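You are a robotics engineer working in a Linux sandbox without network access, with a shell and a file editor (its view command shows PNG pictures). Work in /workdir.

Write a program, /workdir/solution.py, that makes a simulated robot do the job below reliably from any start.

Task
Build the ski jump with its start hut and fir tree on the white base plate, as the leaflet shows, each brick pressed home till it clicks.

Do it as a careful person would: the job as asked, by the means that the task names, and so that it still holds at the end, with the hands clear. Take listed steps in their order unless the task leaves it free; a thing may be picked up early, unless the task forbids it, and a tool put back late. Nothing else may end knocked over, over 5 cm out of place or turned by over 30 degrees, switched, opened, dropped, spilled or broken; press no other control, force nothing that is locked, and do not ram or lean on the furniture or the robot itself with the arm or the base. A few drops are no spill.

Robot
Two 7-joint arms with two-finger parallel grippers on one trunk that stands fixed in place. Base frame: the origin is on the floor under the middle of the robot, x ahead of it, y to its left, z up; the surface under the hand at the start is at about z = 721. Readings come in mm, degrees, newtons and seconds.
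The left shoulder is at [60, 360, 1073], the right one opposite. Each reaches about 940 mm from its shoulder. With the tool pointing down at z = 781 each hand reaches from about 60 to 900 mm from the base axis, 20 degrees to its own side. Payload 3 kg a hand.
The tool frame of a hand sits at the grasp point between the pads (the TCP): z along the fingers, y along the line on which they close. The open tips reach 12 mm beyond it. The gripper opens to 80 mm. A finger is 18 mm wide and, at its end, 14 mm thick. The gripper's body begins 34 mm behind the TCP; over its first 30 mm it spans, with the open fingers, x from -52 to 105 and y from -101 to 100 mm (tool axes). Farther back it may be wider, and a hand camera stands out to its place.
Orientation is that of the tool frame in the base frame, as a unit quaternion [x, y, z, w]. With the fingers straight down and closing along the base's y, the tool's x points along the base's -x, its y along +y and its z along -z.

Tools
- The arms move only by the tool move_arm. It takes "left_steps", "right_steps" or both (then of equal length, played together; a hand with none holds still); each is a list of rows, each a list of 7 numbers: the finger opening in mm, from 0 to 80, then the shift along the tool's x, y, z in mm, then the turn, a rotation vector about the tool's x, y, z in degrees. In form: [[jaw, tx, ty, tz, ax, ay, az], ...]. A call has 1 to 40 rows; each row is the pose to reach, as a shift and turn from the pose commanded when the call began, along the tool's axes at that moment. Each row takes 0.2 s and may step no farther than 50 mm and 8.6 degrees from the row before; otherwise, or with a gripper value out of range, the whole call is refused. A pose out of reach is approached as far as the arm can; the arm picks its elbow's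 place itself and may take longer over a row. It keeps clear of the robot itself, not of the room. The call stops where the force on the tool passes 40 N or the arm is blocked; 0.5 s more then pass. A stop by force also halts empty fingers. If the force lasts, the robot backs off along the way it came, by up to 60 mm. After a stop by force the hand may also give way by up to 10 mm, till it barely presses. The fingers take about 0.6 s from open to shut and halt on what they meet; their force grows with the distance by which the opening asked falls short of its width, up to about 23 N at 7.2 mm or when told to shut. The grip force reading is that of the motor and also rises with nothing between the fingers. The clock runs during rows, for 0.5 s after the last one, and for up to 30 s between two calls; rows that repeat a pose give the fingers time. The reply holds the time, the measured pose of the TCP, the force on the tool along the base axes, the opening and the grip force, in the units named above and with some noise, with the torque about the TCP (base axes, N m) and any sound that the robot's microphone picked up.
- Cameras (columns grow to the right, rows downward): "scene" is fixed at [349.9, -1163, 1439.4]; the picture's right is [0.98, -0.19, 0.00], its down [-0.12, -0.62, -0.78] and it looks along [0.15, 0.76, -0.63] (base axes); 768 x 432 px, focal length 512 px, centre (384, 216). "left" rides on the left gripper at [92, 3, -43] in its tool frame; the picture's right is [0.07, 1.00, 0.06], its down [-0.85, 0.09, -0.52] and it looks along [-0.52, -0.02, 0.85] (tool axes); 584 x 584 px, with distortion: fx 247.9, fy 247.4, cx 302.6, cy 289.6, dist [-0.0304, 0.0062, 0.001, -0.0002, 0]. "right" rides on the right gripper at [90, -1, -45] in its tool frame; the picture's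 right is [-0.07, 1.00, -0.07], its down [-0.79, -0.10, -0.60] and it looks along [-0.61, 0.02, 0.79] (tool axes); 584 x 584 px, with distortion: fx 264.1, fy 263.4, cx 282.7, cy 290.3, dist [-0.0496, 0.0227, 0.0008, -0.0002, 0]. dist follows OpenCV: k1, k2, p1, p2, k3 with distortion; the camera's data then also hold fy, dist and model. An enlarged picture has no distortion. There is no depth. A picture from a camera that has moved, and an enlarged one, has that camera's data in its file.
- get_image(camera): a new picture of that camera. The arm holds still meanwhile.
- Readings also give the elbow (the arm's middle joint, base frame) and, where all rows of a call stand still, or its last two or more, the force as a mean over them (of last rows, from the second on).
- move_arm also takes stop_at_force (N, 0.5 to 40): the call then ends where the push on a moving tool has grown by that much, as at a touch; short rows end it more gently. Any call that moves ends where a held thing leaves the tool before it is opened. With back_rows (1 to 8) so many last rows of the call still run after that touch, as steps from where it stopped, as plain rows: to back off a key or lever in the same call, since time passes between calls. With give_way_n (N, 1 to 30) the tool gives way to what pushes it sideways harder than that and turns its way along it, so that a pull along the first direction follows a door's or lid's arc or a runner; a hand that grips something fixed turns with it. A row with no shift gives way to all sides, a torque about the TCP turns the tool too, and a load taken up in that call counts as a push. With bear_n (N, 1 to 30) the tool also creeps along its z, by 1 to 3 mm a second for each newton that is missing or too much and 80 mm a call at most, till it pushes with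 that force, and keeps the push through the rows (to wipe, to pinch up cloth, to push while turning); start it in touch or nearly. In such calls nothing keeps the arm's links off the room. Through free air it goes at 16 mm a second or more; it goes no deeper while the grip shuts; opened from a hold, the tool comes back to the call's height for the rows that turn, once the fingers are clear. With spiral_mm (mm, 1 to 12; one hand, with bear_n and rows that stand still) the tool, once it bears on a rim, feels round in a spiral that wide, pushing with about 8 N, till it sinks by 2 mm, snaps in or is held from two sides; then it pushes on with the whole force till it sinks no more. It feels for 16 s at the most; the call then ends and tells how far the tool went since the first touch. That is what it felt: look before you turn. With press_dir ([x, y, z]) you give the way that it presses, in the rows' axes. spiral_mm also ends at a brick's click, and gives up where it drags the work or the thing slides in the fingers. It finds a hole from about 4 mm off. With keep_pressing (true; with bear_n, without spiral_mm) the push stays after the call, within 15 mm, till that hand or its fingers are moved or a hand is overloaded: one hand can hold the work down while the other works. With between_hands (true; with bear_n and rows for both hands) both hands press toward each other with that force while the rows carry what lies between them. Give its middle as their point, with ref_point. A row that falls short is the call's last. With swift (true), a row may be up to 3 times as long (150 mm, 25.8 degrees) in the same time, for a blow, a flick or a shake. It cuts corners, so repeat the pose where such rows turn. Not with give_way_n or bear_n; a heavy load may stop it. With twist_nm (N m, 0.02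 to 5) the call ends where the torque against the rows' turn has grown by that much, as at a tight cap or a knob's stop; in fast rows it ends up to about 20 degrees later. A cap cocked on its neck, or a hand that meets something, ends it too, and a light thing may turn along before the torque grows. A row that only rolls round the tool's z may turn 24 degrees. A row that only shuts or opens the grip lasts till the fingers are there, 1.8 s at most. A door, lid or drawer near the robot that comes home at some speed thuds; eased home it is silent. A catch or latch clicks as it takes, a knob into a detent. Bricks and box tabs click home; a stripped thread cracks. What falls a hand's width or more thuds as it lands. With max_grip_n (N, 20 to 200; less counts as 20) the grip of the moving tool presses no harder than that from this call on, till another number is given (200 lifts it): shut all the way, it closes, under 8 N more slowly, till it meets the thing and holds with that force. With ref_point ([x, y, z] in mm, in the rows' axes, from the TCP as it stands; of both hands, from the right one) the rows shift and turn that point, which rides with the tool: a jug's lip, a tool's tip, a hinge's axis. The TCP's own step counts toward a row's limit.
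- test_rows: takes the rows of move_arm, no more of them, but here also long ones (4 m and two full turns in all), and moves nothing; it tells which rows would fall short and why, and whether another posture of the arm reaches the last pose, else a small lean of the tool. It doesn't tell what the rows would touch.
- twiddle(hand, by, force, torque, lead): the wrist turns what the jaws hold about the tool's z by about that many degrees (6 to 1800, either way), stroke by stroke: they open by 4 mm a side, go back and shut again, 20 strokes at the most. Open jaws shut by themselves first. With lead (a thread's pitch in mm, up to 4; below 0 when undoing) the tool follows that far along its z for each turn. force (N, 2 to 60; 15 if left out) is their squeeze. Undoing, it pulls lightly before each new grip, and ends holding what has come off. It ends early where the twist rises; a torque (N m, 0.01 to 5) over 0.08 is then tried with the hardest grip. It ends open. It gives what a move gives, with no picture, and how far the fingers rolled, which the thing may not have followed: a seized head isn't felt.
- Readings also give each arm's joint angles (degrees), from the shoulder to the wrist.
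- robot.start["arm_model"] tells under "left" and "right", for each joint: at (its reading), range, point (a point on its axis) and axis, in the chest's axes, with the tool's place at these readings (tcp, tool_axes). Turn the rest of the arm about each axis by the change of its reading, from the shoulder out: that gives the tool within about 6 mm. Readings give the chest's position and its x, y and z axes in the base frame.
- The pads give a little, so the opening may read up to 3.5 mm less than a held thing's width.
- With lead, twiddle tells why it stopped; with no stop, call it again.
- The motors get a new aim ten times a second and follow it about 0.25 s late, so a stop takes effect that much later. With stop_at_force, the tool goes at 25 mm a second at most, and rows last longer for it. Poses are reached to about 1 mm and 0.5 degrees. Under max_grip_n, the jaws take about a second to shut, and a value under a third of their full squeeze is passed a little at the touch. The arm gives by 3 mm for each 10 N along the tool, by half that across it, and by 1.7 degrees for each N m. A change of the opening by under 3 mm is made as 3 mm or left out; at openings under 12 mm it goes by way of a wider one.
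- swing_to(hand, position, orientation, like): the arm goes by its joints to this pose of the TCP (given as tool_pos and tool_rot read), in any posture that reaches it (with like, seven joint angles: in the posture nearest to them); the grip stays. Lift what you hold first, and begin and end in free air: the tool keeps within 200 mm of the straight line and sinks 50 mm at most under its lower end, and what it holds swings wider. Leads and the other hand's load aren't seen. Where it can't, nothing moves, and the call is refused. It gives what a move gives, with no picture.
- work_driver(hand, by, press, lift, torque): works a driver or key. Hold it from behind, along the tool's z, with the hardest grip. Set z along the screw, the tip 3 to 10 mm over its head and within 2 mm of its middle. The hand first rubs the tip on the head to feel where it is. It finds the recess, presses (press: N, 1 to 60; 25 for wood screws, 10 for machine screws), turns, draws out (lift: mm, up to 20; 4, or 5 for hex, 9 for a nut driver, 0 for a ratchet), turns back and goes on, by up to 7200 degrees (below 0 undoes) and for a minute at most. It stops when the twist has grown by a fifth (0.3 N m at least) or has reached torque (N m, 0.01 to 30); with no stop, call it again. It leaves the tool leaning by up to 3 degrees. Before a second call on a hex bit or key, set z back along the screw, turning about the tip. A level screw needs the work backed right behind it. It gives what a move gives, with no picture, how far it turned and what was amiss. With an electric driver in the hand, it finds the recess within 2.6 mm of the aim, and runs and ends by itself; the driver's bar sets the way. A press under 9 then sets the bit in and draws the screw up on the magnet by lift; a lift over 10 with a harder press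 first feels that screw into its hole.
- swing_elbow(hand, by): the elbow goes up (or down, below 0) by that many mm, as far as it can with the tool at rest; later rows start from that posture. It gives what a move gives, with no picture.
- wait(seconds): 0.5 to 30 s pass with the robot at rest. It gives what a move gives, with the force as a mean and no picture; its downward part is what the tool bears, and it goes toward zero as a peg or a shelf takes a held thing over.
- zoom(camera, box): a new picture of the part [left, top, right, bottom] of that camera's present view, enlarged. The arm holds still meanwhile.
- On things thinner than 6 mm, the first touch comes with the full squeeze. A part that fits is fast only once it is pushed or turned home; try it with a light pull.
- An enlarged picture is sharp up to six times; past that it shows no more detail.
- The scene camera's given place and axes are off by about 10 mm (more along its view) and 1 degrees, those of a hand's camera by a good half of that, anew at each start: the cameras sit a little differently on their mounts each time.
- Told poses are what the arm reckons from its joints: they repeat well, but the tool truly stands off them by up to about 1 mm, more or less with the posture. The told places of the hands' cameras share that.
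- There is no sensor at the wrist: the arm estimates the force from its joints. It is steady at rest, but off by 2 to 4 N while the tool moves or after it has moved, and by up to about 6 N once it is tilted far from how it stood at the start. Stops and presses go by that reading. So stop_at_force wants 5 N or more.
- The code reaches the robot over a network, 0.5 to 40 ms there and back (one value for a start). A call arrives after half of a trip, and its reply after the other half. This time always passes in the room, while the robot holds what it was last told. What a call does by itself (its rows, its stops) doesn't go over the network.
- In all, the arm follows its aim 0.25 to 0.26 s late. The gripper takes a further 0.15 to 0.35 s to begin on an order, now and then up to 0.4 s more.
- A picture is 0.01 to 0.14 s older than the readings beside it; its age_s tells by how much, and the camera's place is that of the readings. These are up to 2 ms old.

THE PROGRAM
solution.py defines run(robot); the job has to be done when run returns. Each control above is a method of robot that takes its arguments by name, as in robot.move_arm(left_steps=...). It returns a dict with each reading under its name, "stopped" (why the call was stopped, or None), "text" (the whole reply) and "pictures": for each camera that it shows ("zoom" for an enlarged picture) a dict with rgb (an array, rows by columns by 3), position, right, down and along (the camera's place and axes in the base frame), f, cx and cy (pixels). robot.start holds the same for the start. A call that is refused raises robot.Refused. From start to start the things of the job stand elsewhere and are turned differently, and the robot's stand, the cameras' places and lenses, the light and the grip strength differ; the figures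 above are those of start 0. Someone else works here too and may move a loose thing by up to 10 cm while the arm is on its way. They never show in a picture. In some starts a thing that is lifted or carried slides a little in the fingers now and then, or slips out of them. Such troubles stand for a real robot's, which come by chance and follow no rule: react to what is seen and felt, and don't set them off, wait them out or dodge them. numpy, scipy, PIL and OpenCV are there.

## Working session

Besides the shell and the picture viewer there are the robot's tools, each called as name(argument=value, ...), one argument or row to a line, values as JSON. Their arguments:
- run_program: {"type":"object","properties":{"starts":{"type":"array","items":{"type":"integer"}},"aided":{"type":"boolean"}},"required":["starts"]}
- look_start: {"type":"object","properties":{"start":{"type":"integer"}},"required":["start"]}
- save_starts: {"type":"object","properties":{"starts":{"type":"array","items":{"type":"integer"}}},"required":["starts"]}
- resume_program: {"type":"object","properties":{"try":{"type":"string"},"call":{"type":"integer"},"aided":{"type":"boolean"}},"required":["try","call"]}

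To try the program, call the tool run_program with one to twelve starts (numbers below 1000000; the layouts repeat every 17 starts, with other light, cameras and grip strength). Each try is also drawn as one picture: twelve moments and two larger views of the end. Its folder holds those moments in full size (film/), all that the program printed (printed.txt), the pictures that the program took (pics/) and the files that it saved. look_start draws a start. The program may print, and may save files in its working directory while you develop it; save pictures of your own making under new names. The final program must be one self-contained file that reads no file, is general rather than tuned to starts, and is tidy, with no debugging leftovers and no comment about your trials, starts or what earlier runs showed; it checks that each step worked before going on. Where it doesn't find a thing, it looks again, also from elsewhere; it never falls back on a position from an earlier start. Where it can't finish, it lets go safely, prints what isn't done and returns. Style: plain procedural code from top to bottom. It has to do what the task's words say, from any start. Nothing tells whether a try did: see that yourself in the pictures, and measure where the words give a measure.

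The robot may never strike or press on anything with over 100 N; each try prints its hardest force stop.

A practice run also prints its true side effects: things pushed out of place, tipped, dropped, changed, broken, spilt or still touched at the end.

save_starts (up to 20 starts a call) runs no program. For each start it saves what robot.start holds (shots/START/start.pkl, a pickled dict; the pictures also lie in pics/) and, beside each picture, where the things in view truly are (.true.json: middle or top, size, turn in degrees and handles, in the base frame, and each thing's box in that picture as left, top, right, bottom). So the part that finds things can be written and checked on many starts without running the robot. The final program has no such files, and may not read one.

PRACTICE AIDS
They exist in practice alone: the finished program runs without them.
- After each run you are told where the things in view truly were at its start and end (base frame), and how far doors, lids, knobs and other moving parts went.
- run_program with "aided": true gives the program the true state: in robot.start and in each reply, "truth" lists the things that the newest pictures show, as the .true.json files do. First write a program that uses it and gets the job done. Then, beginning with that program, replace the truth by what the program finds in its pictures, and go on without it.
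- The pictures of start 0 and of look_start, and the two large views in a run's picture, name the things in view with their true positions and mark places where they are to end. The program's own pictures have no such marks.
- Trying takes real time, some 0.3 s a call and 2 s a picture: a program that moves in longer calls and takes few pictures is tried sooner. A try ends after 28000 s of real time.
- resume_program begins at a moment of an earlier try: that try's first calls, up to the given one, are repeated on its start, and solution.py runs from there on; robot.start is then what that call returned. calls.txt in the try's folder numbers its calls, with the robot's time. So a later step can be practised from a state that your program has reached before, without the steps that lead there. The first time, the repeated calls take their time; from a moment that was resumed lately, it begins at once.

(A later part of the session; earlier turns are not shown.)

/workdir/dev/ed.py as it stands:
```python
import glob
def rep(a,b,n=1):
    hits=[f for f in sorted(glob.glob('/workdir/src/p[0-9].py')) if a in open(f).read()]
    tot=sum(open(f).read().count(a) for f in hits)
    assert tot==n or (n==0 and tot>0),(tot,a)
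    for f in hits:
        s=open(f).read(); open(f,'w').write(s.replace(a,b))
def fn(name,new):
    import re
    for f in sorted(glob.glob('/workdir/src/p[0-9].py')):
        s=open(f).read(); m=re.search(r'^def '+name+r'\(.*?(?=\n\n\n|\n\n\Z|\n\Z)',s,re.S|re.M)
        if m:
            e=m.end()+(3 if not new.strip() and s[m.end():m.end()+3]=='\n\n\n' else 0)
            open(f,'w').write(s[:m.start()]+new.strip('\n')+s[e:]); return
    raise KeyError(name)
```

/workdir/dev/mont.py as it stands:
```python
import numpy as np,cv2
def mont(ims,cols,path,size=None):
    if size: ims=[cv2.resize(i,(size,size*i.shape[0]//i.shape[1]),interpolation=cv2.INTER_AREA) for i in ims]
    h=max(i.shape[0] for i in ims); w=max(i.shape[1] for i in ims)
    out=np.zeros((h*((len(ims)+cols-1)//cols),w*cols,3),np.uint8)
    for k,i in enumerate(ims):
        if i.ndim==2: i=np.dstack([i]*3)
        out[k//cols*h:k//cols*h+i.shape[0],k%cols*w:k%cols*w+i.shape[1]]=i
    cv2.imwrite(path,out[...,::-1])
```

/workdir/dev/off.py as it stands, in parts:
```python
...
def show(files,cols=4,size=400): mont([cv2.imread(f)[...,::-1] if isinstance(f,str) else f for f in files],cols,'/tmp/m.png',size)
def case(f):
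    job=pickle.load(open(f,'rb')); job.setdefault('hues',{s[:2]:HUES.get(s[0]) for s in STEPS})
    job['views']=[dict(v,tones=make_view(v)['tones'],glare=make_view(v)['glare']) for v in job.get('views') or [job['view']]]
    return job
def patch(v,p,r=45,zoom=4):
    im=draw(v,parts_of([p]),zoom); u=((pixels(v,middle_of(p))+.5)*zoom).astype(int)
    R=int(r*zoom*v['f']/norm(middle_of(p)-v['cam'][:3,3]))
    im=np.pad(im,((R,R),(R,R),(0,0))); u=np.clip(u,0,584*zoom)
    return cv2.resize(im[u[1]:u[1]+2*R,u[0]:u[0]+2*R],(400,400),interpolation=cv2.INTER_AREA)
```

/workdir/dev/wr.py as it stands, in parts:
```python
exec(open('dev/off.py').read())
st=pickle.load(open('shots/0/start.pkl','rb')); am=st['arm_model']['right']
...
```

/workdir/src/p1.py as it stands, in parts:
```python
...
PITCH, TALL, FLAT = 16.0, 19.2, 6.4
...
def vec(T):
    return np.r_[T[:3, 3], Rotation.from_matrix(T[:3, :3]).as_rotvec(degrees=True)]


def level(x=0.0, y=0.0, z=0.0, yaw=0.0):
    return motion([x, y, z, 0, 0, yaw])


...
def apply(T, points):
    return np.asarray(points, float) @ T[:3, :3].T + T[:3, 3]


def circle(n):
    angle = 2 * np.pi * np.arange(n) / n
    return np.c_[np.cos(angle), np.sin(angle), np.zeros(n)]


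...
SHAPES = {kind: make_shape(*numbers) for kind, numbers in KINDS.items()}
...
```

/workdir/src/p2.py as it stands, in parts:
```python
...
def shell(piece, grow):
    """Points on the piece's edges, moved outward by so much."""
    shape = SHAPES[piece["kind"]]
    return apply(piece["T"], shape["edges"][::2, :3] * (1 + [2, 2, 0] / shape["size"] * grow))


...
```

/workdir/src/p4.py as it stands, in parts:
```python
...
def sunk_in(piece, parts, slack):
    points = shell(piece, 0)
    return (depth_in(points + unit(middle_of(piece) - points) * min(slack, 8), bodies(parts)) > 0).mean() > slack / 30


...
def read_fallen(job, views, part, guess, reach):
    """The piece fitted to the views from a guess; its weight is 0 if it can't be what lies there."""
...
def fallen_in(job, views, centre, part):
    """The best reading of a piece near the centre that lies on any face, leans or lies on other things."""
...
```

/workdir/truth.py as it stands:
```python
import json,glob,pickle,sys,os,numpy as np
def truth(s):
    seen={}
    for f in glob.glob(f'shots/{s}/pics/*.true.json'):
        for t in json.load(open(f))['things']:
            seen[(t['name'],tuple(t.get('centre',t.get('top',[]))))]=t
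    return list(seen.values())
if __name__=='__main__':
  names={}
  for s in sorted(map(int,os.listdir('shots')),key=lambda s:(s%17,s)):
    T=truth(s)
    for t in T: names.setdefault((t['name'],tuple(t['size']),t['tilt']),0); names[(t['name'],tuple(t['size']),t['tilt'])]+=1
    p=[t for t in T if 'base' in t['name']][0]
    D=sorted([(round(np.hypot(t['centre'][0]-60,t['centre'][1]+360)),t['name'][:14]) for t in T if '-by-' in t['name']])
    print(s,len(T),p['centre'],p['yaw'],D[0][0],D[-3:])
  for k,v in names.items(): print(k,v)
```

run_program(
  starts=[149,148,32,201,203,205,207,209,216,217],
)

```text
start 149: the program ran to its end; ended at 677 s after 509 calls; force stops 0; side effects: none; picture: runs/043_start149/film.png
truly, at the start (base frame, mm): white base plate middle [609.0, -373.0, 720.0], turned 117.0 degrees; grey two-by-four brick middle [522.0, -64.0, 726.0], turned -51.0 degrees; grey two-by-two brick middle [446.0, -162.0, 726.0], turned 118.0 degrees; blue two-by-three sloped brick middle [325.0, -111.0, 726.0], turned -87.0 degrees; red two-by-four brick middle [447.0, -256.0, 726.0], turned -72.0 degrees; blue two-by-three sloped brick middle [553.0, -605.0, 726.0], turned 97.0 degrees; grey two-by-two brick middle [482.0, -346.0, 726.0], turned 138.0 degrees; blue two-by-three sloped brick middle [544.0, -210.0, 726.0], turned 110.0 degrees; blue one-by-two building tile middle [391.0, -371.0, 718.0], turned -90.0 degrees; orange two-by-two sloped brick middle [770.0, -532.0, 726.0], turned 113.0 degrees; yellow three-by-four building plate middle [718.0, -577.0, 720.0], turned -53.0 degrees; red one-by-two window frame middle [553.0, -533.0, 736.0], turned -86.0 degrees; red one-by-two window frame middle [402.0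, -261.0, 736.0], turned 113.0 degrees; black two-by-four building plate middle [282.0, -178.0, 720.0], turned -63.0 degrees; brown two-by-two brick middle [854.0, -735.0, 726.0], turned -75.0 degrees; red two-by-two sloped brick middle [661.0, -627.0, 726.0], turned 124.0 degrees
truly, at the end (base frame, mm): white base plate middle [607.0, -370.0, 720.0], turned 116.0 degrees; grey two-by-four brick middle [550.0, -327.0, 733.0], turned 116.0 degrees; grey two-by-two brick middle [543.0, -313.0, 771.0], turned -64.0 degrees; blue two-by-three sloped brick middle [589.0, -406.0, 733.0], turned -64.0 degrees; red two-by-four brick middle [550.0, -327.0, 752.0], turned -64.0 degrees; blue two-by-three sloped brick middle [561.0, -349.0, 771.0], turned -64.0 degrees; grey two-by-two brick middle [571.0, -370.0, 733.0], turned 26.0 degrees; blue two-by-three sloped brick middle [575.0, -377.0, 752.0], turned -64.0 degrees; blue one-by-two building tile middle [603.0, -435.0, 724.0], turned 26.0 degrees; orange two-by-two sloped brick middle [613.0, -456.0, 733.0], turned 116.0 degrees; yellow three-by-four building plate middle [547.0, -320.0, 784.0], turned -154.0 degrees; red one-by-two window frame middle [565.0, -302.0, 806.0], turned -64.0 degrees; red one-by-two window frame middle [522.0, -323.0, 806.0], turned 116.0 degrees; black two-by-four building plate middle [543.0, -312.0, 829.0], turned -154.0 degrees; brown two-by-two brick middle [657.0, -399.0, 733.0], turned -154.0 degrees; red two-by-two sloped brick middle [558.0, -305.0, 842.0], turned 26.0 degrees

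start 148: the program ran to its end; ended at 684 s after 529 calls; force stops 1, the hardest at 40 N; side effects: none; picture: runs/043_start148/film.png
truly, at the start (base frame, mm): white base plate middle [655.0, -306.0, 720.0], turned 157.0 degrees; grey two-by-four brick middle [518.0, -33.0, 727.0], turned 138.0 degrees; grey two-by-two brick middle [529.0, -158.0, 727.0], turned 158.0 degrees; blue two-by-three sloped brick middle [419.0, -206.0, 727.0], turned -19.0 degrees; red two-by-four brick middle [721.0, -527.0, 727.0], turned 132.0 degrees; blue two-by-three sloped brick middle [804.0, -627.0, 727.0], turned -53.0 degrees; grey two-by-two brick middle [607.0, -85.0, 727.0], turned 141.0 degrees; blue two-by-three sloped brick middle [887.0, -544.0, 727.0], turned 110.0 degrees; blue one-by-two building tile middle [388.0, -88.0, 718.0], turned -24.0 degrees; orange two-by-two sloped brick middle [662.0, -461.0, 727.0], turned 115.0 degrees; yellow three-by-four building plate middle [903.0, -449.0, 720.0], turned -56.0 degrees; red one-by-two window frame middle [739.0, -426.0, 736.0], turned -96.0 degrees; red one-by-two window frame middle [454.0, -28.0, 736.0], turned 136.0 degrees; black two-by-four building plate middle [332.0, -55.0, 720.0], turned -70.0 degrees; brown two-by-two brick middle [433.0, -147.0, 727.0], turned -71.0 degrees; red two-by-two sloped brick middle [503.0, -207.0, 727.0], turned 105.0 degrees
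truly, at the end (base frame, mm): white base plate middle [657.0, -307.0, 720.0], turned 156.0 degrees; grey two-by-four brick middle [586.0, -310.0, 733.0], turned -24.0 degrees; grey two-by-two brick middle [630.0, -330.0, 733.0], turned 66.0 degrees; blue two-by-three sloped brick middle [666.0, -346.0, 733.0], turned -24.0 degrees; red two-by-four brick middle [586.0, -310.0, 753.0], turned 156.0 degrees; blue two-by-three sloped brick middle [637.0, -333.0, 753.0], turned -24.0 degrees; grey two-by-two brick middle [571.0, -304.0, 772.0], turned 66.0 degrees; blue two-by-three sloped brick middle [608.0, -320.0, 772.0], turned -24.0 degrees; blue one-by-two building tile middle [695.0, -359.0, 725.0], turned 66.0 degrees; orange two-by-two sloped brick middle [717.0, -369.0, 733.0], turned 156.0 degrees; yellow three-by-four building plate middle [578.0, -307.0, 785.0], turned -114.0 degrees; red one-by-two window frame middle [561.0, -326.0, 807.0], turned -24.0 degrees; red one-by-two window frame middle [581.0, -282.0, 807.0], turned 156.0 degrees; black two-by-four building plate middle [571.0, -304.0, 829.0], turned -114.0 degrees; brown two-by-two brick middle [714.0, -297.0, 733.0], turned -24.0 degrees; red two-by-two sloped brick middle [565.0, -318.0, 842.0], turned -114.0 degrees

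start 32: the program ran to its end; ended at 599 s after 478 calls; force stops 0; side effects: none; picture: runs/043_start32/film.png
truly, at the start (base frame, mm): white base plate middle [666.0, -414.0, 715.0], turned 123.0 degrees; grey two-by-four brick middle [411.0, -223.0, 722.0], turned 107.0 degrees; grey two-by-two brick middle [605.0, -228.0, 722.0], turned 139.0 degrees; blue two-by-three sloped brick middle [663.0, -655.0, 722.0], turned -122.0 degrees; red two-by-four brick middle [487.0, -109.0, 722.0], turned 121.0 degrees; blue two-by-three sloped brick middle [536.0, -170.0, 722.0], turned -45.0 degrees; grey two-by-two brick middle [505.0, -369.0, 722.0], turned 159.0 degrees; blue two-by-three sloped brick middle [619.0, -700.0, 722.0], turned -56.0 degrees; blue one-by-two building tile middle [491.0, -284.0, 713.0], turned -60.0 degrees; orange two-by-two sloped brick middle [687.0, -761.0, 722.0], turned 144.0 degrees; yellow three-by-four building plate middle [583.0, -523.0, 715.0], turned -58.0 degrees; red one-by-two window frame middle [775.0, -575.0, 731.0], turned -39.0 degrees; red one-by-two window frame middle [403.0, -294.0, 731.0], turned 130.0 degrees; black two-by-four building plate middle [318.0, -200.0, 715.0], turned -63.0 degrees; brown two-by-two brick middle [762.0, -784.0, 722.0], turned -62.0 degrees; red two-by-two sloped brick middle [358.0, -103.0, 722.0], turned 98.0 degrees
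truly, at the end (base frame, mm): white base plate middle [663.0, -417.0, 715.0], turned 122.0 degrees; grey two-by-four brick middle [602.0, -380.0, 728.0], turned -58.0 degrees; grey two-by-two brick middle [594.0, -366.0, 767.0], turned -58.0 degrees; blue two-by-three sloped brick middle [648.0, -455.0, 728.0], turned -58.0 degrees; red two-by-four brick middle [602.0, -380.0, 747.0], turned -58.0 degrees; blue two-by-three sloped brick middle [615.0, -400.0, 767.0], turned -59.0 degrees; grey two-by-two brick middle [627.0, -421.0, 728.0], turned 32.0 degrees; blue two-by-three sloped brick middle [631.0, -427.0, 748.0], turned -58.0 degrees; blue one-by-two building tile middle [665.0, -482.0, 720.0], turned 32.0 degrees; orange two-by-two sloped brick middle [677.0, -502.0, 728.0], turned 122.0 degrees; yellow three-by-four building plate middle [598.0, -373.0, 779.0], turned -149.0 degrees; red one-by-two window frame middle [614.0, -353.0, 802.0], turned -59.0 degrees; red one-by-two window frame middle [573.0, -378.0, 802.0], turned 121.0 degrees; black two-by-four building plate middle [594.0, -366.0, 824.0], turned -149.0 degrees; brown two-by-two brick middle [715.0, -441.0, 728.0], turned -58.0 degrees; red two-by-two sloped brick middle [608.0, -357.0, 837.0], turned 31.0 degrees

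start 201: the program ran to its end; ended at 674 s after 532 calls; force stops 0; side effects: none; picture: runs/043_start201/film.png
truly, at the start (base frame, mm): white base plate middle [599.0, -369.0, 728.0], turned 121.0 degrees; grey two-by-four brick middle [839.0, -716.0, 735.0], turned 153.0 degrees; grey two-by-two brick middle [492.0, -161.0, 735.0], turned 125.0 degrees; blue two-by-three sloped brick middle [449.0, -207.0, 735.0], turned 147.0 degrees; red two-by-four brick middle [454.0, -15.0, 735.0], turned -54.0 degrees; blue two-by-three sloped brick middle [393.0, -276.0, 735.0], turned 135.0 degrees; grey two-by-two brick middle [797.0, -626.0, 735.0], turned 108.0 degrees; blue two-by-three sloped brick middle [646.0, -575.0, 735.0], turned -62.0 degrees; blue one-by-two building tile middle [364.0, -158.0, 726.0], turned -108.0 degrees; orange two-by-two sloped brick middle [453.0, -301.0, 735.0], turned 122.0 degrees; yellow three-by-four building plate middle [296.0, -136.0, 728.0], turned -43.0 degrees; red one-by-two window frame middle [605.0, -521.0, 744.0], turned -36.0 degrees; red one-by-two window frame middle [433.0, -74.0, 744.0], turned 107.0 degrees; black two-by-four building plate middle [812.0, -459.0, 728.0], turned -52.0 degrees; brown two-by-two brick middle [676.0, -633.0, 735.0], turned -62.0 degrees; red two-by-two sloped brick middle [764.0, -534.0, 735.0], turned 145.0 degrees
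truly, at the end (base frame, mm): white base plate middle [598.0, -369.0, 728.0], turned 119.0 degrees; grey two-by-four brick middle [539.0, -329.0, 741.0], turned 119.0 degrees; grey two-by-two brick middle [562.0, -371.0, 741.0], turned 29.0 degrees; blue two-by-three sloped brick middle [566.0, -378.0, 760.0], turned -61.0 degrees; red two-by-four brick middle [539.0, -329.0, 760.0], turned -61.0 degrees; blue two-by-three sloped brick middle [551.0, -350.0, 780.0], turned -61.0 degrees; blue two-by-three sloped brick middle [582.0, -406.0, 741.0], turned -61.0 degrees; blue one-by-two building tile middle [597.0, -434.0, 733.0], turned -151.0 degrees; orange two-by-two sloped brick middle [609.0, -455.0, 741.0], turned 119.0 degrees; yellow three-by-four building plate middle [535.0, -322.0, 792.0], turned -151.0 degrees; red one-by-two window frame middle [552.0, -303.0, 815.0], turned -61.0 degrees; red one-by-two window frame middle [510.0, -327.0, 815.0], turned -61.0 degrees; black two-by-four building plate middle [531.0, -315.0, 837.0], turned -151.0 degrees; red two-by-two sloped brick middle [545.0, -307.0, 850.0], turned 29.0 degrees; red two-by-two sloped brick middle [517.0, -322.0, 850.0], turned -151.0 degrees; green four-by-four building plate middle [649.0, -395.0, 754.0], turned -61.0 degrees

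start 203: the program ran to its end; ended at 620 s after 475 calls; force stops 1, the hardest at 40 N; side effects: none; picture: runs/043_start203/film.png
truly, at the start (base frame, mm): white base plate middle [615.0, -345.0, 735.0], turned 130.0 degrees; grey two-by-four brick middle [366.0, -122.0, 741.0], turned 113.0 degrees; grey two-by-two brick middle [482.0, -354.0, 741.0], turned 138.0 degrees; blue two-by-three sloped brick middle [559.0, -196.0, 741.0], turned -47.0 degrees; red two-by-four brick middle [728.0, -771.0, 741.0], turned -65.0 degrees; blue two-by-three sloped brick middle [517.0, -517.0, 741.0], turned 95.0 degrees; grey two-by-two brick middle [702.0, -671.0, 741.0], turned 120.0 degrees; blue two-by-three sloped brick middle [585.0, -658.0, 741.0], turned -63.0 degrees; blue one-by-two building tile middle [301.0, -213.0, 732.0], turned -23.0 degrees; orange two-by-two sloped brick middle [755.0, -704.0, 741.0], turned 132.0 degrees; yellow three-by-four building plate middle [749.0, -571.0, 735.0], turned -60.0 degrees; red one-by-two window frame middle [624.0, -554.0, 751.0], turned -51.0 degrees; red one-by-two window frame middle [442.0, -133.0, 751.0], turned 116.0 degrees; black two-by-four building plate middle [278.0, -129.0, 735.0], turned -35.0 degrees; brown two-by-two brick middle [397.0, -199.0, 741.0], turned -46.0 degrees; red two-by-two sloped brick middle [368.0, -279.0, 741.0], turned 86.0 degrees
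truly, at the end (base frame, mm): white base plate middle [618.0, -344.0, 735.0], turned 130.0 degrees; grey two-by-four brick middle [553.0, -316.0, 747.0], turned -50.0 degrees; grey two-by-two brick middle [542.0, -304.0, 786.0], turned -50.0 degrees; blue two-by-three sloped brick middle [568.0, -335.0, 786.0], turned -49.0 degrees; red two-by-four brick middle [553.0, -316.0, 767.0], turned 130.0 degrees; blue two-by-three sloped brick middle [589.0, -359.0, 767.0], turned -50.0 degrees; grey two-by-two brick middle [584.0, -353.0, 747.0], turned -50.0 degrees; blue two-by-three sloped brick middle [610.0, -383.0, 748.0], turned -50.0 degrees; blue one-by-two building tile middle [630.0, -408.0, 739.0], turned 40.0 degrees; orange two-by-two sloped brick middle [646.0, -426.0, 748.0], turned 130.0 degrees; yellow three-by-four building plate middle [547.0, -310.0, 799.0], turned -140.0 degrees; red one-by-two window frame middle [561.0, -289.0, 821.0], turned -50.0 degrees; red one-by-two window frame middle [524.0, -320.0, 821.0], turned 130.0 degrees; black two-by-four building plate middle [543.0, -304.0, 844.0], turned -140.0 degrees; brown two-by-two brick middle [674.0, -360.0, 747.0], turned -50.0 degrees; red two-by-two sloped brick middle [555.0, -294.0, 856.0], turned 41.0 degrees

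start 205: the program ran to its end; ended at 897 s after 676 calls; force stops 0; side effects: none; picture: runs/043_start205/film.png
truly, at the start (base frame, mm): white base plate middle [625.0, -280.0, 730.0], turned 139.0 degrees; grey two-by-four brick middle [364.0, -89.0, 737.0], turned 115.0 degrees; grey two-by-two brick middle [453.0, -278.0, 737.0], turned 144.0 degrees; blue two-by-three sloped brick middle [797.0, -569.0, 737.0], turned -114.0 degrees; red two-by-four brick middle [389.0, -33.0, 737.0], turned -46.0 degrees; blue two-by-three sloped brick middle [673.0, -496.0, 737.0], turned 131.0 degrees; grey two-by-two brick middle [537.0, -36.0, 737.0], turned 152.0 degrees; blue two-by-three sloped brick middle [709.0, -574.0, 737.0], turned -37.0 degrees; blue one-by-two building tile middle [475.0, -133.0, 728.0], turned -49.0 degrees; orange two-by-two sloped brick middle [847.0, -453.0, 737.0], turned 156.0 degrees; yellow three-by-four building plate middle [927.0, -470.0, 730.0], turned -45.0 degrees; red one-by-two window frame middle [657.0, -434.0, 746.0], turned -49.0 degrees; red one-by-two window frame middle [506.0, -85.0, 746.0], turned 138.0 degrees; black two-by-four building plate middle [304.0, -110.0, 730.0], turned -66.0 degrees; brown two-by-two brick middle [456.0, -22.0, 737.0], turned -26.0 degrees; red two-by-two sloped brick middle [525.0, -174.0, 737.0], turned 127.0 degrees
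truly, at the end (base frame, mm): white base plate middle [628.0, -282.0, 730.0], turned 139.0 degrees; grey two-by-four brick middle [558.0, -264.0, 743.0], turned -41.0 degrees; grey two-by-two brick middle [594.0, -296.0, 743.0], turned 49.0 degrees; blue two-by-three sloped brick middle [625.0, -322.0, 743.0], turned -41.0 degrees; red two-by-four brick middle [558.0, -264.0, 762.0], turned 139.0 degrees; blue two-by-three sloped brick middle [601.0, -301.0, 762.0], turned -41.0 degrees; grey two-by-two brick middle [546.0, -254.0, 782.0], turned 139.0 degrees; blue two-by-three sloped brick middle [576.0, -280.0, 782.0], turned -41.0 degrees; blue one-by-two building tile middle [649.0, -343.0, 735.0], turned 49.0 degrees; orange two-by-two sloped brick middle [667.0, -359.0, 743.0], turned 139.0 degrees; yellow three-by-four building plate middle [552.0, -259.0, 794.0], turned 49.0 degrees; red one-by-two window frame middle [562.0, -235.0, 817.0], turned -41.0 degrees; red one-by-two window frame middle [531.0, -272.0, 817.0], turned -41.0 degrees; black two-by-four building plate middle [546.0, -254.0, 839.0], turned 49.0 degrees; brown two-by-two brick middle [685.0, -289.0, 743.0], turned -41.0 degrees; red two-by-two sloped brick middle [557.0, -242.0, 852.0], turned 49.0 degrees

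start 207: the program ran to its end; ended at 628 s after 486 calls; force stops 0; side effects: none; picture: runs/043_start207/film.png
truly, at the start (base frame, mm): white base plate middle [656.0, -310.0, 723.0], turned 138.0 degrees; grey two-by-four brick middle [448.0, 43.0, 730.0], turned 149.0 degrees; grey two-by-two brick middle [666.0, -492.0, 730.0], turned 178.0 degrees; blue two-by-three sloped brick middle [773.0, -396.0, 730.0], turned -134.0 degrees; red two-by-four brick middle [362.0, -36.0, 730.0], turned -44.0 degrees; blue two-by-three sloped brick middle [457.0, -112.0, 730.0], turned 143.0 degrees; grey two-by-two brick middle [898.0, -533.0, 730.0], turned 168.0 degrees; blue two-by-three sloped brick middle [714.0, -549.0, 730.0], turned -38.0 degrees; blue one-by-two building tile middle [367.0, -102.0, 721.0], turned -61.0 degrees; orange two-by-two sloped brick middle [404.0, -192.0, 730.0], turned 120.0 degrees; yellow three-by-four building plate middle [840.0, -341.0, 723.0], turned -41.0 degrees; red one-by-two window frame middle [723.0, -456.0, 739.0], turned -65.0 degrees; red one-by-two window frame middle [463.0, -24.0, 739.0], turned 113.0 degrees; black two-by-four building plate middle [302.0, -75.0, 723.0], turned -64.0 degrees; brown two-by-two brick middle [550.0, -192.0, 730.0], turned -72.0 degrees; red two-by-two sloped brick middle [570.0, -134.0, 730.0], turned 145.0 degrees
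truly, at the end (base frame, mm): white base plate middle [657.0, -308.0, 723.0], turned 138.0 degrees; grey two-by-four brick middle [589.0, -289.0, 736.0], turned -42.0 degrees; grey two-by-two brick middle [624.0, -321.0, 736.0], turned -132.0 degrees; blue two-by-three sloped brick middle [654.0, -348.0, 736.0], turned -42.0 degrees; red two-by-four brick middle [589.0, -289.0, 755.0], turned 138.0 degrees; blue two-by-three sloped brick middle [630.0, -326.0, 755.0], turned -42.0 degrees; grey two-by-two brick middle [577.0, -278.0, 775.0], turned 48.0 degrees; blue two-by-three sloped brick middle [606.0, -305.0, 775.0], turned -42.0 degrees; blue one-by-two building tile middle [678.0, -369.0, 728.0], turned -132.0 degrees; orange two-by-two sloped brick middle [695.0, -385.0, 736.0], turned 138.0 degrees; yellow three-by-four building plate middle [583.0, -283.0, 787.0], turned -132.0 degrees; red one-by-two window frame middle [561.0, -296.0, 810.0], turned -42.0 degrees; red one-by-two window frame middle [593.0, -260.0, 810.0], turned -42.0 degrees; black two-by-four building plate middle [577.0, -278.0, 832.0], turned -132.0 degrees; brown two-by-two brick middle [715.0, -316.0, 736.0], turned 138.0 degrees; red two-by-two sloped brick middle [588.0, -266.0, 845.0], turned 48.0 degrees

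start 209: the program ran to its end; ended at 708 s after 557 calls; force stops 1, the hardest at 40 N; side effects: none; picture: runs/043_start209/film.png
truly, at the start (base frame, mm): white base plate middle [622.0, -431.0, 729.0], turned 121.0 degrees; grey two-by-four brick middle [750.0, -777.0, 736.0], turned -23.0 degrees; grey two-by-two brick middle [486.0, -231.0, 736.0], turned 116.0 degrees; blue two-by-three sloped brick middle [417.0, -62.0, 736.0], turned 102.0 degrees; red two-by-four brick middle [346.0, -141.0, 736.0], turned 138.0 degrees; blue two-by-three sloped brick middle [577.0, -613.0, 736.0], turned 114.0 degrees; grey two-by-two brick middle [538.0, -308.0, 736.0], turned 123.0 degrees; blue two-by-three sloped brick middle [393.0, -313.0, 736.0], turned 48.0 degrees; blue one-by-two building tile middle [343.0, -274.0, 727.0], turned -59.0 degrees; orange two-by-two sloped brick middle [711.0, -586.0, 736.0], turned 155.0 degrees; yellow three-by-four building plate middle [307.0, -192.0, 729.0], turned 129.0 degrees; red one-by-two window frame middle [535.0, -546.0, 745.0], turned -54.0 degrees; red one-by-two window frame middle [535.0, -83.0, 745.0], turned 105.0 degrees; black two-by-four building plate middle [737.0, -406.0, 729.0], turned 90.0 degrees; brown two-by-two brick middle [640.0, -595.0, 736.0], turned -50.0 degrees; red two-by-two sloped brick middle [638.0, -692.0, 736.0], turned 153.0 degrees
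truly, at the end (base frame, mm): white base plate middle [625.0, -430.0, 729.0], turned 121.0 degrees; grey two-by-four brick middle [565.0, -391.0, 742.0], turned 121.0 degrees; grey two-by-two brick middle [590.0, -432.0, 742.0], turned -59.0 degrees; blue two-by-three sloped brick middle [610.0, -467.0, 742.0], turned -59.0 degrees; red two-by-four brick middle [565.0, -391.0, 761.0], turned 121.0 degrees; blue two-by-three sloped brick middle [577.0, -412.0, 781.0], turned -59.0 degrees; grey two-by-two brick middle [557.0, -377.0, 781.0], turned 121.0 degrees; blue two-by-three sloped brick middle [594.0, -439.0, 761.0], turned -59.0 degrees; blue one-by-two building tile middle [627.0, -494.0, 734.0], turned 31.0 degrees; orange two-by-two sloped brick middle [639.0, -515.0, 742.0], turned 121.0 degrees; yellow three-by-four building plate middle [561.0, -384.0, 793.0], turned 31.0 degrees; red one-by-two window frame middle [578.0, -365.0, 816.0], turned -59.0 degrees; red one-by-two window frame middle [537.0, -390.0, 816.0], turned -59.0 degrees; black two-by-four building plate middle [557.0, -377.0, 838.0], turned 31.0 degrees; red two-by-two sloped brick middle [571.0, -369.0, 851.0], turned 31.0 degrees; red two-by-two sloped brick middle [544.0, -385.0, 851.0], turned -149.0 degrees

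start 216: the program ran to its end; ended at 790 s after 604 calls; force stops 0; side effects: none; picture: runs/043_start216/film.png
truly, at the start (base frame, mm): white base plate middle [655.0, -306.0, 720.0], turned 157.0 degrees; grey two-by-four brick middle [518.0, -33.0, 727.0], turned 138.0 degrees; grey two-by-two brick middle [529.0, -158.0, 727.0], turned 158.0 degrees; blue two-by-three sloped brick middle [419.0, -206.0, 727.0], turned -19.0 degrees; red two-by-four brick middle [721.0, -527.0, 727.0], turned 132.0 degrees; blue two-by-three sloped brick middle [804.0, -627.0, 727.0], turned -53.0 degrees; grey two-by-two brick middle [607.0, -85.0, 727.0], turned 141.0 degrees; blue two-by-three sloped brick middle [887.0, -544.0, 727.0], turned 110.0 degrees; blue one-by-two building tile middle [388.0, -88.0, 718.0], turned -24.0 degrees; orange two-by-two sloped brick middle [662.0, -461.0, 727.0], turned 115.0 degrees; yellow three-by-four building plate middle [903.0, -449.0, 720.0], turned -56.0 degrees; red one-by-two window frame middle [739.0, -426.0, 736.0], turned -96.0 degrees; red one-by-two window frame middle [454.0, -28.0, 736.0], turned 136.0 degrees; black two-by-four building plate middle [332.0, -55.0, 720.0], turned -70.0 degrees; brown two-by-two brick middle [433.0, -147.0, 727.0], turned -71.0 degrees; red two-by-two sloped brick middle [503.0, -207.0, 727.0], turned 105.0 degrees
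truly, at the end (base frame, mm): white base plate middle [664.0, -307.0, 720.0], turned 144.0 degrees; grey two-by-four brick middle [594.0, -295.0, 733.0], turned -36.0 degrees; grey two-by-two brick middle [633.0, -323.0, 733.0], turned 54.0 degrees; blue two-by-three sloped brick middle [665.0, -347.0, 733.0], turned -36.0 degrees; red two-by-four brick middle [594.0, -295.0, 752.0], turned 144.0 degrees; blue two-by-three sloped brick middle [639.0, -328.0, 752.0], turned -36.0 degrees; grey two-by-two brick middle [581.0, -285.0, 772.0], turned 54.0 degrees; blue two-by-three sloped brick middle [613.0, -309.0, 772.0], turned -36.0 degrees; blue one-by-two building tile middle [691.0, -366.0, 725.0], turned 54.0 degrees; orange two-by-two sloped brick middle [710.0, -380.0, 733.0], turned 144.0 degrees; yellow three-by-four building plate middle [588.0, -290.0, 785.0], turned -126.0 degrees; red one-by-two window frame middle [567.0, -305.0, 807.0], turned -36.0 degrees; red one-by-two window frame middle [595.0, -266.0, 807.0], turned 144.0 degrees; black two-by-four building plate middle [582.0, -285.0, 830.0], turned -126.0 degrees; brown two-by-two brick middle [722.0, -309.0, 733.0], turned -36.0 degrees; red two-by-two sloped brick middle [572.0, -298.0, 842.0], turned -126.0 degrees

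start 217: the program ran to its end; ended at 683 s after 517 calls; force stops 0; side effects: none; picture: runs/043_start217/film.png
truly, at the start (base frame, mm): white base plate middle [609.0, -373.0, 720.0], turned 117.0 degrees; grey two-by-four brick middle [522.0, -64.0, 726.0], turned -51.0 degrees; grey two-by-two brick middle [446.0, -162.0, 726.0], turned 118.0 degrees; blue two-by-three sloped brick middle [325.0, -111.0, 726.0], turned -87.0 degrees; red two-by-four brick middle [447.0, -256.0, 726.0], turned -72.0 degrees; blue two-by-three sloped brick middle [553.0, -605.0, 726.0], turned 97.0 degrees; grey two-by-two brick middle [482.0, -346.0, 726.0], turned 138.0 degrees; blue two-by-three sloped brick middle [544.0, -210.0, 726.0], turned 110.0 degrees; blue one-by-two building tile middle [391.0, -371.0, 718.0], turned -90.0 degrees; orange two-by-two sloped brick middle [770.0, -532.0, 726.0], turned 113.0 degrees; yellow three-by-four building plate middle [718.0, -577.0, 720.0], turned -53.0 degrees; red one-by-two window frame middle [553.0, -533.0, 736.0], turned -86.0 degrees; red one-by-two window frame middle [402.0, -261.0, 736.0], turned 113.0 degrees; black two-by-four building plate middle [282.0, -178.0, 720.0], turned -63.0 degrees; brown two-by-two brick middle [854.0, -735.0, 726.0], turned -75.0 degrees; red two-by-two sloped brick middle [661.0, -627.0, 726.0], turned 124.0 degrees
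truly, at the end (base frame, mm): white base plate middle [604.0, -374.0, 720.0], turned 117.0 degrees; grey two-by-four brick middle [546.0, -332.0, 733.0], turned 117.0 degrees; grey two-by-two brick middle [568.0, -375.0, 733.0], turned -63.0 degrees; blue two-by-three sloped brick middle [587.0, -410.0, 733.0], turned -63.0 degrees; red two-by-four brick middle [547.0, -332.0, 752.0], turned -63.0 degrees; blue two-by-three sloped brick middle [558.0, -353.0, 771.0], turned -63.0 degrees; grey two-by-two brick middle [539.0, -318.0, 771.0], turned 27.0 degrees; blue two-by-three sloped brick middle [572.0, -382.0, 752.0], turned -63.0 degrees; blue one-by-two building tile middle [601.0, -439.0, 724.0], turned 27.0 degrees; orange two-by-two sloped brick middle [612.0, -460.0, 733.0], turned 117.0 degrees; yellow three-by-four building plate middle [543.0, -325.0, 784.0], turned -153.0 degrees; red one-by-two window frame middle [561.0, -307.0, 806.0], turned -63.0 degrees; red one-by-two window frame middle [518.0, -328.0, 806.0], turned 117.0 degrees; black two-by-four building plate middle [539.0, -317.0, 829.0], turned -153.0 degrees; red two-by-two sloped brick middle [554.0, -310.0, 842.0], turned 27.0 degrees; red two-by-two sloped brick middle [525.0, -325.0, 842.0], turned -153.0 degrees
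```

```bash
cd /workdir && dev/ev 043; for d in runs/043*; do echo $(basename $d) calNone $(grep -c '^cal None' $d/printed.txt) cal $(grep -c '^cal \[' $d/printed.txt) $(grep '  model \[' $d/printed.txt | sed 's/.*\] //' | awk '{print $1}' | sort -n | awk '{a[NR]=$1} END{print a[1],a[2],a[3],a[int(NR/2)]}') $(grep felt $d/printed.txt | cut -c1-16) pops $(grep -c 'heard.*pop' $d/printed.txt); done
```

```text
== 043_start148
-1  missing [] 19 77.8
0 2x4 brick 77 gone 2x4 brick [517.86 -32.68]|srch|new 2x4 brick [574 0 132] 0.75 80 0.02 []
7 2x3 slope 311 put 1.0|gone 2x3 slope [666.33 -161.59]|new 2x3 slope [671 -162 -180] 0.77 -139 0.86 []
8 3x4 plate 365 put 1.0|dabs 3
14 2x2 slope 541 dabs 3
16 4x4 plate 599 STOP 630.4 limit r1
18 round brick 658 The ski jump, the start hut and the fir tree are built.|CHECK clicks 19
== 043_start149
-1  missing [] 19 82.5
12 2x2 brick 453 put 1.0|put 1.0
18 round brick 649 The ski jump, the start hut and the fir tree are built.|CHECK clicks 19
== 043_start201
-1  missing [] 19 83.5
12 2x2 brick 452 dabs 4
18 round brick 646 The ski jump, the start hut and the fir tree are built.|CHECK clicks 19
== 043_start203
-1  missing [] 19 65.6
16 4x4 plate 504 put 1.0|STOP 562.4 limit r1
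18 round brick 595 The ski jump, the start hut and the fir tree are built.|CHECK clicks 19
== 043_start205
-1  missing [] 19 76.3
0 2x4 brick 76 gone 2x4 brick [364.22 -88.9]|srch|new 2x4 brick [365 -185 115] 0.78 -160 0.03 []
3 2x3 slope 175 dabs 3
7 2x3 slope 297 dabs 3
8 3x4 plate 325 put 1.0|srch|new 3x4 plate [769 -540 92] 0.74 37 0.66 []
11 window 449 LOST 459.1 ('window', array([505.2, -84.8, 788.5])) True 21.|STOP 459.1 slip r3|srch|fallen 534 -110 740 u0 0.69 43|put 0.96|gone window [790.24 -497.26]|new window [787 -495 1] 0.59 7 0.96 []
12 2x2 brick 548 dabs 3
13 2x4 plate 577 fallen 304 -110 727 u1 0.66 87
16 4x4 plate 740 dabs 3
18 round brick 810 srch|new round brick [888 -577 -1] 0.63 135 0.55 []|srch|new round brick [888 -577 -1] 0.66 132 0.52 []|put 1.0|The ski jump, the start hut and the fir tree are built.|CHECK clicks 19
== 043_start207
-1  missing [] 19 71.7
18 round brick 602 The ski jump, the start hut and the fir tree are built.|CHECK clicks 19
== 043_start209
-1  missing [] 19 80.4
13 2x4 plate 503 dabs 3
16 4x4 plate 601 put 1.0|STOP 654.2 limit r1
18 round brick 680 The ski jump, the start hut and the fir tree are built.|CHECK clicks 19
== 043_start216
-1  missing [] 19 96.4
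7 2x3 slope 319 fallen 887 -544 724 u1 0.93 84|put 1.0|put 1.0|STOP 353.0 touch r14
16 4x4 plate 613 LOST 630.7 ('4x4 plate', array([711.5, -295.8, 765])) True 0|STOP 630.7 slip r6|srch|fallen 726 -302 745 u1 0.59 106|STOP 667.0 touch r7|gone 4x4 plate [725.5 -302.29]|srch|fallen 697 -289 744 u1 0.64 128|refound [7.28 3.4 0 0 0 -12.66] 0.81
18 round brick 764 The ski jump, the start hut and the fir tree are built.|CHECK clicks 19
== 043_start217
-1  missing [] 19 91.2
1 2x2 brick 123 gone 2x2 brick [482.3 -346.4]|srch|new 2x2 brick [418 -331 48] 0.97 -165 0.07 []
12 2x2 brick 464 put 1.0|put 1.0
18 round brick 654 The ski jump, the start hut and the fir tree are built.|CHECK clicks 19
== 043_start32
-1  missing [] 19 71.4
9 2x2 slope 320 gone 2x2 slope [686.62 -760.3]|new 2x2 slope [687 -706 146] 0.89 20 0.98 []
16 4x4 plate 512 new 4x4 plate [784 -645 14] 0.88 131 0.8 ['4x4 plate']
18 round brick 572 The ski jump, the start hut and the fir tree are built.|CHECK clicks 19
043_start148 calNone 0 cal 7 0.48 0.48 0.49 0.67 CHECK felt -0.17 pops 0
043_start149 calNone 0 cal 7 0.52 0.54 0.54 0.67 CHECK felt 0.197 pops 0
043_start201 calNone 0 cal 7 0.55 0.55 0.57 0.76 CHECK felt -0.09 pops 0
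043_start203 calNone 0 cal 6 0.53 0.54 0.62 0.78 CHECK felt 1.408 pops 0
043_start205 calNone 0 cal 7 0.48 0.49 0.52 0.65 CHECK felt -0.04 pops 1
043_start207 calNone 0 cal 7 0.57 0.61 0.74 0.82 CHECK felt 0.294 pops 0
043_start209 calNone 0 cal 6 0.59 0.63 0.69 0.85 CHECK felt 0.841 pops 0
043_start216 calNone 0 cal 6 0.2 0.54 0.6 0.85 CHECK felt 0.604 pops 0
043_start217 calNone 0 cal 6 0.59 0.63 0.67 0.86 CHECK felt 0.415 pops 0
043_start32 calNone 0 cal 6 0.53 0.56 0.75 0.81 CHECK felt -0.01 pops 0
```

```bash
cd /workdir && dev/lg 043_start205 18 | head -24; dev/lg 043_start216 16; for d in runs/04*; do dev/lg $(basename $d) 18 | grep ' seen ' | sed 's/.*\]//' | tr '\n' ';'; done
```

```text
STEP ('green', 'round brick', 9, 6, 7, 0) 810.7
 take round brick [ 887.66 -576.61 724.82 0. 0. 89.11] twist -31 cost 1.36 jaw 46 up [-0.45 0. -0.89]
 seen [-1.24 -0.17 0.47 0. 0. 0.01] 0.44 11 -8
 refound [ 0.53 0.13 0. 0. 0. -0.23] 0.64
search [ 886.03 -581.93 724.82]
 new round brick [ 888. -577. -1.] 0.63 135 0.55 []
 take round brick [ 887.53 -577.25 724.82 0. 0. -0.8 ] twist -31 cost 2.06 jaw 46 up [-0.45 0. -0.89]
 seen [ 0.27 -0.79 0.51 0. 0. 0.01] 0.43 9 -4
 refound [ 0.02 0.01 0. 0. 0. -0.01] 0.64
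search [ 886.05 -581.93 724.82]
 new round brick [ 888. -577. -1.] 0.66 132 0.52 []
 take round brick [ 887.95 -577.5 724.82 0. 0. -0.78] twist 134 cost 2.16 jaw 55 up [ 0.57 0. -0.82]
 seen [ 1.33 -0.72 -0.23 0. 0. -0.08] 0.77 51 5
 down [ 1.62 -0.77 -0.08 0.26 0.35 -0.09] [0.5 1.2 1.3]
 shut 30.9 30.8 [0.4 1.3 1.3]
 put down [ 774.35 -556.93 724.82 0. 0. 0. ] up 1.0 [ 0.57 0. -0.82]
 in hand [-1.22 -0.1 -1.43 -0.43 0.17 5.97] 0.6 11
 unload [-0.4 0.1 0.9]
 take round brick [ 774.35 -556.93 724.82 0. 0. 0. ] twist 60 cost 0.93 jaw 46 up [ 0. 0. -1.]
 seen [ 0.12 0.89 -0.22 0. 0. 14.42] 0.58 27 -9
 take round brick [ 774.47 -556.04 724.6 0. 0. 14.42] twist 75 cost 0.97 jaw 46 up [ 0. 0. -1.]
 seen [0.11 0.15 0.04 0. 0. 0.28] 0.64 39 -9
 down [ 0.09 -1.8 -0.26 0.32 0.04 -0.24] [-0.1 -0.7 2. ]
 shut 30.6 31.1 [-0.2 -0.6 1.9]
STEP ('green', '4x4 plate', 9, 6, 3, 0) 613.5
 take 4x4 plate [ 809.97 -337.63 715.18 0. 0. 32.72] twist -14 cost 1.79 jaw 78 up [ 0. 0. -1.]
 seen [ 0.07 0.06 -0.31 0. 0. 0.01] 0.87 264 59
 down [-0.04 -0.69 -1.22 0.08 0.14 -0.16] [0.9 1. 0.5]
 shut 62.7 30.7 [1. 1.1 0.5]
 model [ 0.13 0.12 0.51 0.15 0.04 -0.04] 0.84 273 666
 in hand [-0.06 -0.17 0.09 -0.12 0.31 -0.12] 0.86 1
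 slack 17.4 side 0 twist 106 [-15.2, 45.1, 22.3, 100.8, -25.5, 39.2, -134.7]
 LOST 630.7 ('4x4 plate', array([ 711.5, -295.8, 765. ])) True 0.0
 STOP 630.7 stopped in row 6 (right hand): the held thing left the tool; the commanded pose is now the measured one [ 71
 steer [ 1.34 -0.02 9.66 -0.14 -0.23 0.2 ] [-0.4 1.2 0.4]
 refound [0.58 0.01 0. 0. 0. 0.07] 0.76
search [ 713.94 -305.92 715.18]
 fallen [ 726. -302. 745.] [-0.01 0. 1. ] 0.59 106
 take 4x4 plate [ 725.57 -302.24 742.06 -0.4 -0.54 66.31] twist 16 cost 1.72 jaw 78 up [-0. -0.01 -1. ]
 seen [-0.07 0.04 0.22 0.02 -0.16 0.01] 0.57 98 -31
 STOP 667.0 stopped in row 7 (right hand): the force on the tool changed by as much as was asked; the commanded pose now
 take 4x4 plate [ 725.5 -302.29 742.28 -0.29 -0.67 66.32] twist 106 cost 1.72 jaw 78 up [ 0.01 -0.01 -1. ]
 gone 4x4 plate [ 725.5 -302.29]
 refound [ 0.82 0.67 0. 0. 0. -0.03] 0.77
search [ 714.97 -305.64 715.18]
 fallen [ 697. -289. 744.] [-0.07 0.03 1. ] 0.64 128
 take 4x4 plate [ 697.06 -289.35 740.32 -4.17 -2.61 66.16] twist 105 cost 2.02 jaw 74 up [ 0.08 0. -1. ]
 seen [-0.07 0.02 0.04 0.01 -0.09 0. ] 0.64 136 -12
 down [-0.14 0.52 0.41 -0.23 -0.14 -0.13] [ 0.5 1.5 -1.1]
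 shut 62.7 31.0 [ 0.4 1.4 -0.8]
 model [-3.01 1.09 -1.54 0.3 0.14 -1.42] 0.2 5 669
 refound [ 7.28 3.4 0. 0. 0. -12.66] 0.81
 model [ 0.35 -0.11 0.06 0.07 0.06 0.02] 0.63 185 673
 in hand [-0.02 -0.12 0.18 0.14 -0.09 -0.24] 0.63 11
 slack 16.0 side 0 twist 94 [-26.3, 50.9, 34.4, 97.5, -38.9, 44.0, -116.3]
 steer [-0.15 -0.16 5.19 0.08 -0.19 0.11] [-0.9 1.9 0.1]
 dab [ 0.45 -0.26 3.09 -0.07 0.1 -0. ] [-1. 0.8 5.4] aim [0.07 0.08]
 press -0.1 [ 0.95 -0.16 2.99 -0.07 0.1 -0. ] [-1.4 -0.6 6.5]
 unload [1.5 2.1 1.2]
 model [ 0.78 0.12 0.43 0.13 -0.08 0.16] 0.6 337 1644
 seated [-0.1 -0.27 2.45 -0.18 0.23 -0.17] 0.63
 PRESS ('green', '4x4 plate') [48. 32. 48.2] False 1 727.3
 model [ 0.16 0.31 0.14 0.32 -0.02 -0.07] 0.54 297 1115
 press -3.0 [ 0.25 -0.32 2.43 0.11 -0.4 0.15] [-2. 0.8 10.3]
 heard click 
 press -4.8 [ 0.15 -0.12 -0.47 0. -0.36 0.11] [-1. -0.6 7.9]
 model [-0.38 -0.25 -0.55 0.18 0.04 0.01] 0.72 163 1524
 seated [-0.05 -0.02 -0.09 0.07 -0.2 -0.09] 0.62
 0.71 50 10; 0.57 27 -17; 0.8 62 9; 0.5 19 3; 0.6 30 -3; 0.74 53 -1; 0.85 71 13; 0.65 38 5; 0.76 57 8; 0.71 48 -6; 0.67 42 4; 0.84 64 10; 0.82 66 17; 0.66 42 -7; 0.83 67 18; 0.84 62 7; 0.75 53 8; 0.74 55 11; 0.65 34 5; 0.53 20 -2; 0.7 46 -4; 0.78 61 4; 0.66 40 9; 0.77 60 8; 0.71 42 -2; 0.62 35 -8; 0.76 56 4; 0.76 51 3; 0.72 51 0; 0.44 11 -8; 0.43 9 -4; 0.77 51 5; 0.58 27 -9; 0.64 39 -9; 0.82 66 17; 0.79 61 12; 0.86 74 13; 0.77 58 8; 0.79 61 11;
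```

```bash
cd /workdir && ls runs/043_start216/job16*; cat > /tmp/a.py <<'E'
exec(open('dev/off.py').read())
ims=[]
for f in sorted(glob.glob('runs/043_start216/job16_*.pkl')):
    job=case(f); t=time.time()
    p=fallen_in(job,job['views'],job['place'],job['part'])
    print(f,vec(p['T']),p['score'],p['weight'],time.time()-t)
    for by in PITCH*circle(4):
        q=read_fallen(job,job['views'],job['part'],p['T']@level(*by),2)
        print('   ',vec(q['T']),q['score'],q['weight'])
    ims+=[patch(v,p,60,2) for v in job['views']]
show(ims,3,400)
E
python /tmp/a.py
```

```text
runs/043_start216/job16.pkl
runs/043_start216/job16_653.pkl
runs/043_start216/job16_694.pkl
runs/043_start216/job16_653.pkl [ 725.57 -302.24  742.06   -0.4    -0.54   66.31] 0.5917309033524468 105.83545865055065 6.962829113006592
    [ 731.99 -287.56  742.09   -0.39   -0.54   66.33] 0.39907938475704735 0
    [ 710.85 -295.77  741.9    -0.25   -0.41   66.29] 0.8458175739331183 0
    [ 719.16 -316.93  741.99   -0.56   -0.49   66.33] 0.41928267653198315 10.644037445654694
    [ 740.24 -308.69  742.26   -0.49   -0.6    66.3 ] 0.43827284324650906 20.641820124283868
runs/043_start216/job16_694.pkl [ 697.06 -289.35  740.32   -4.17   -2.61   66.16] 0.6354731602782989 127.78343497769025 6.595405101776123
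    [ 703.55 -274.72  740.28   -4.18   -2.76   66.14] 0.42859023827268766 0
    [ 682.47 -282.93  739.01   -4.19   -2.65   66.17] 0.5318902940886898 63.39526802529692
    [ 690.61 -304.    740.28   -4.21   -2.71   66.17] 0.45842723446914463 32.11550321320652
    [ 711.64 -295.75  741.56   -4.1    -2.59   66.17] 0.8783418146445876 0
```

View /tmp/m.png

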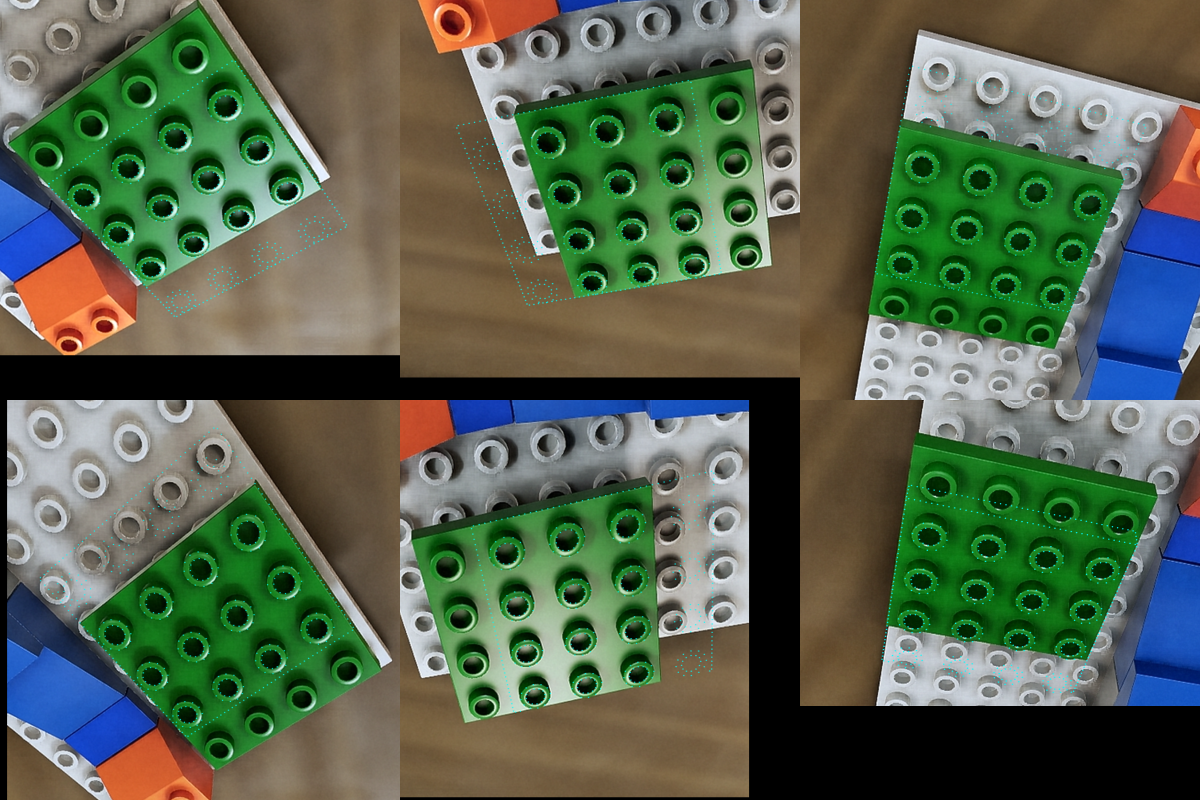

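```bash
cd /workdir && python - <<'E'
exec(open('/workdir/dev/ed.py').read())
rep('''    points = shell(piece, 0)
    under = job["table"]''','''    underside = SHAPES[piece["kind"]]["size"] * circle(8) / 4
    points = np.vstack([shell(piece, 0), apply(piece["T"], underside)])
    under = job["table"]''')
E
sed -i '/for by in/,+2d' /tmp/a.py; python /tmp/a.py; cat dev/stress.py
```

```text
runs/043_start216/job16_653.pkl [ 710.85 -295.77  741.9    -0.25   -0.41   66.29] 0.8458261399875422 246.09602927312326 6.760064125061035
runs/043_start216/job16_694.pkl [ 711.64 -295.75  741.56   -4.1    -2.59   66.17] 0.8787563315702795 259.96468804266175 6.798084020614624

_set_in = set_in
_dropped = set()
def set_in(job, step):
    k = len(job["model"]) - 1
    rng = np.random.default_rng([k, int(job["lens"]["f"] * 1000)])
    if k not in _dropped and rng.random() < 0.3:
        _dropped.add(k)
        hover = raised(job["plate"] @ seat_of(step) @ inv(job["held"]["T"]), 28)
        path = route(job, hover, 40)
        n = max(1, int(round(len(path) * rng.uniform(0.15, 1.0) ** 0.6)))
        tilt = rng.choice([0, 0, 25, 40])
        move(job, path[:n], hold=1)
        T = raised(job["aim"], tilt / 2) @ motion([0, 0, 0, 0, tilt, 0])
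        move(job, [T], hold=1)
        print("   INJECT", n, len(path), tilt, apply(inv(job["plate"]), T[:3, 3]))
        if job["held"]:
            job["trail"].append((job["held"]["kind"], job["tool"][:3, 3]))
        job["held"] = None
        move(job, [T], job["reply"]["right_opening"] + 6, hold=3)
        return False
    return _set_in(job, step)
```

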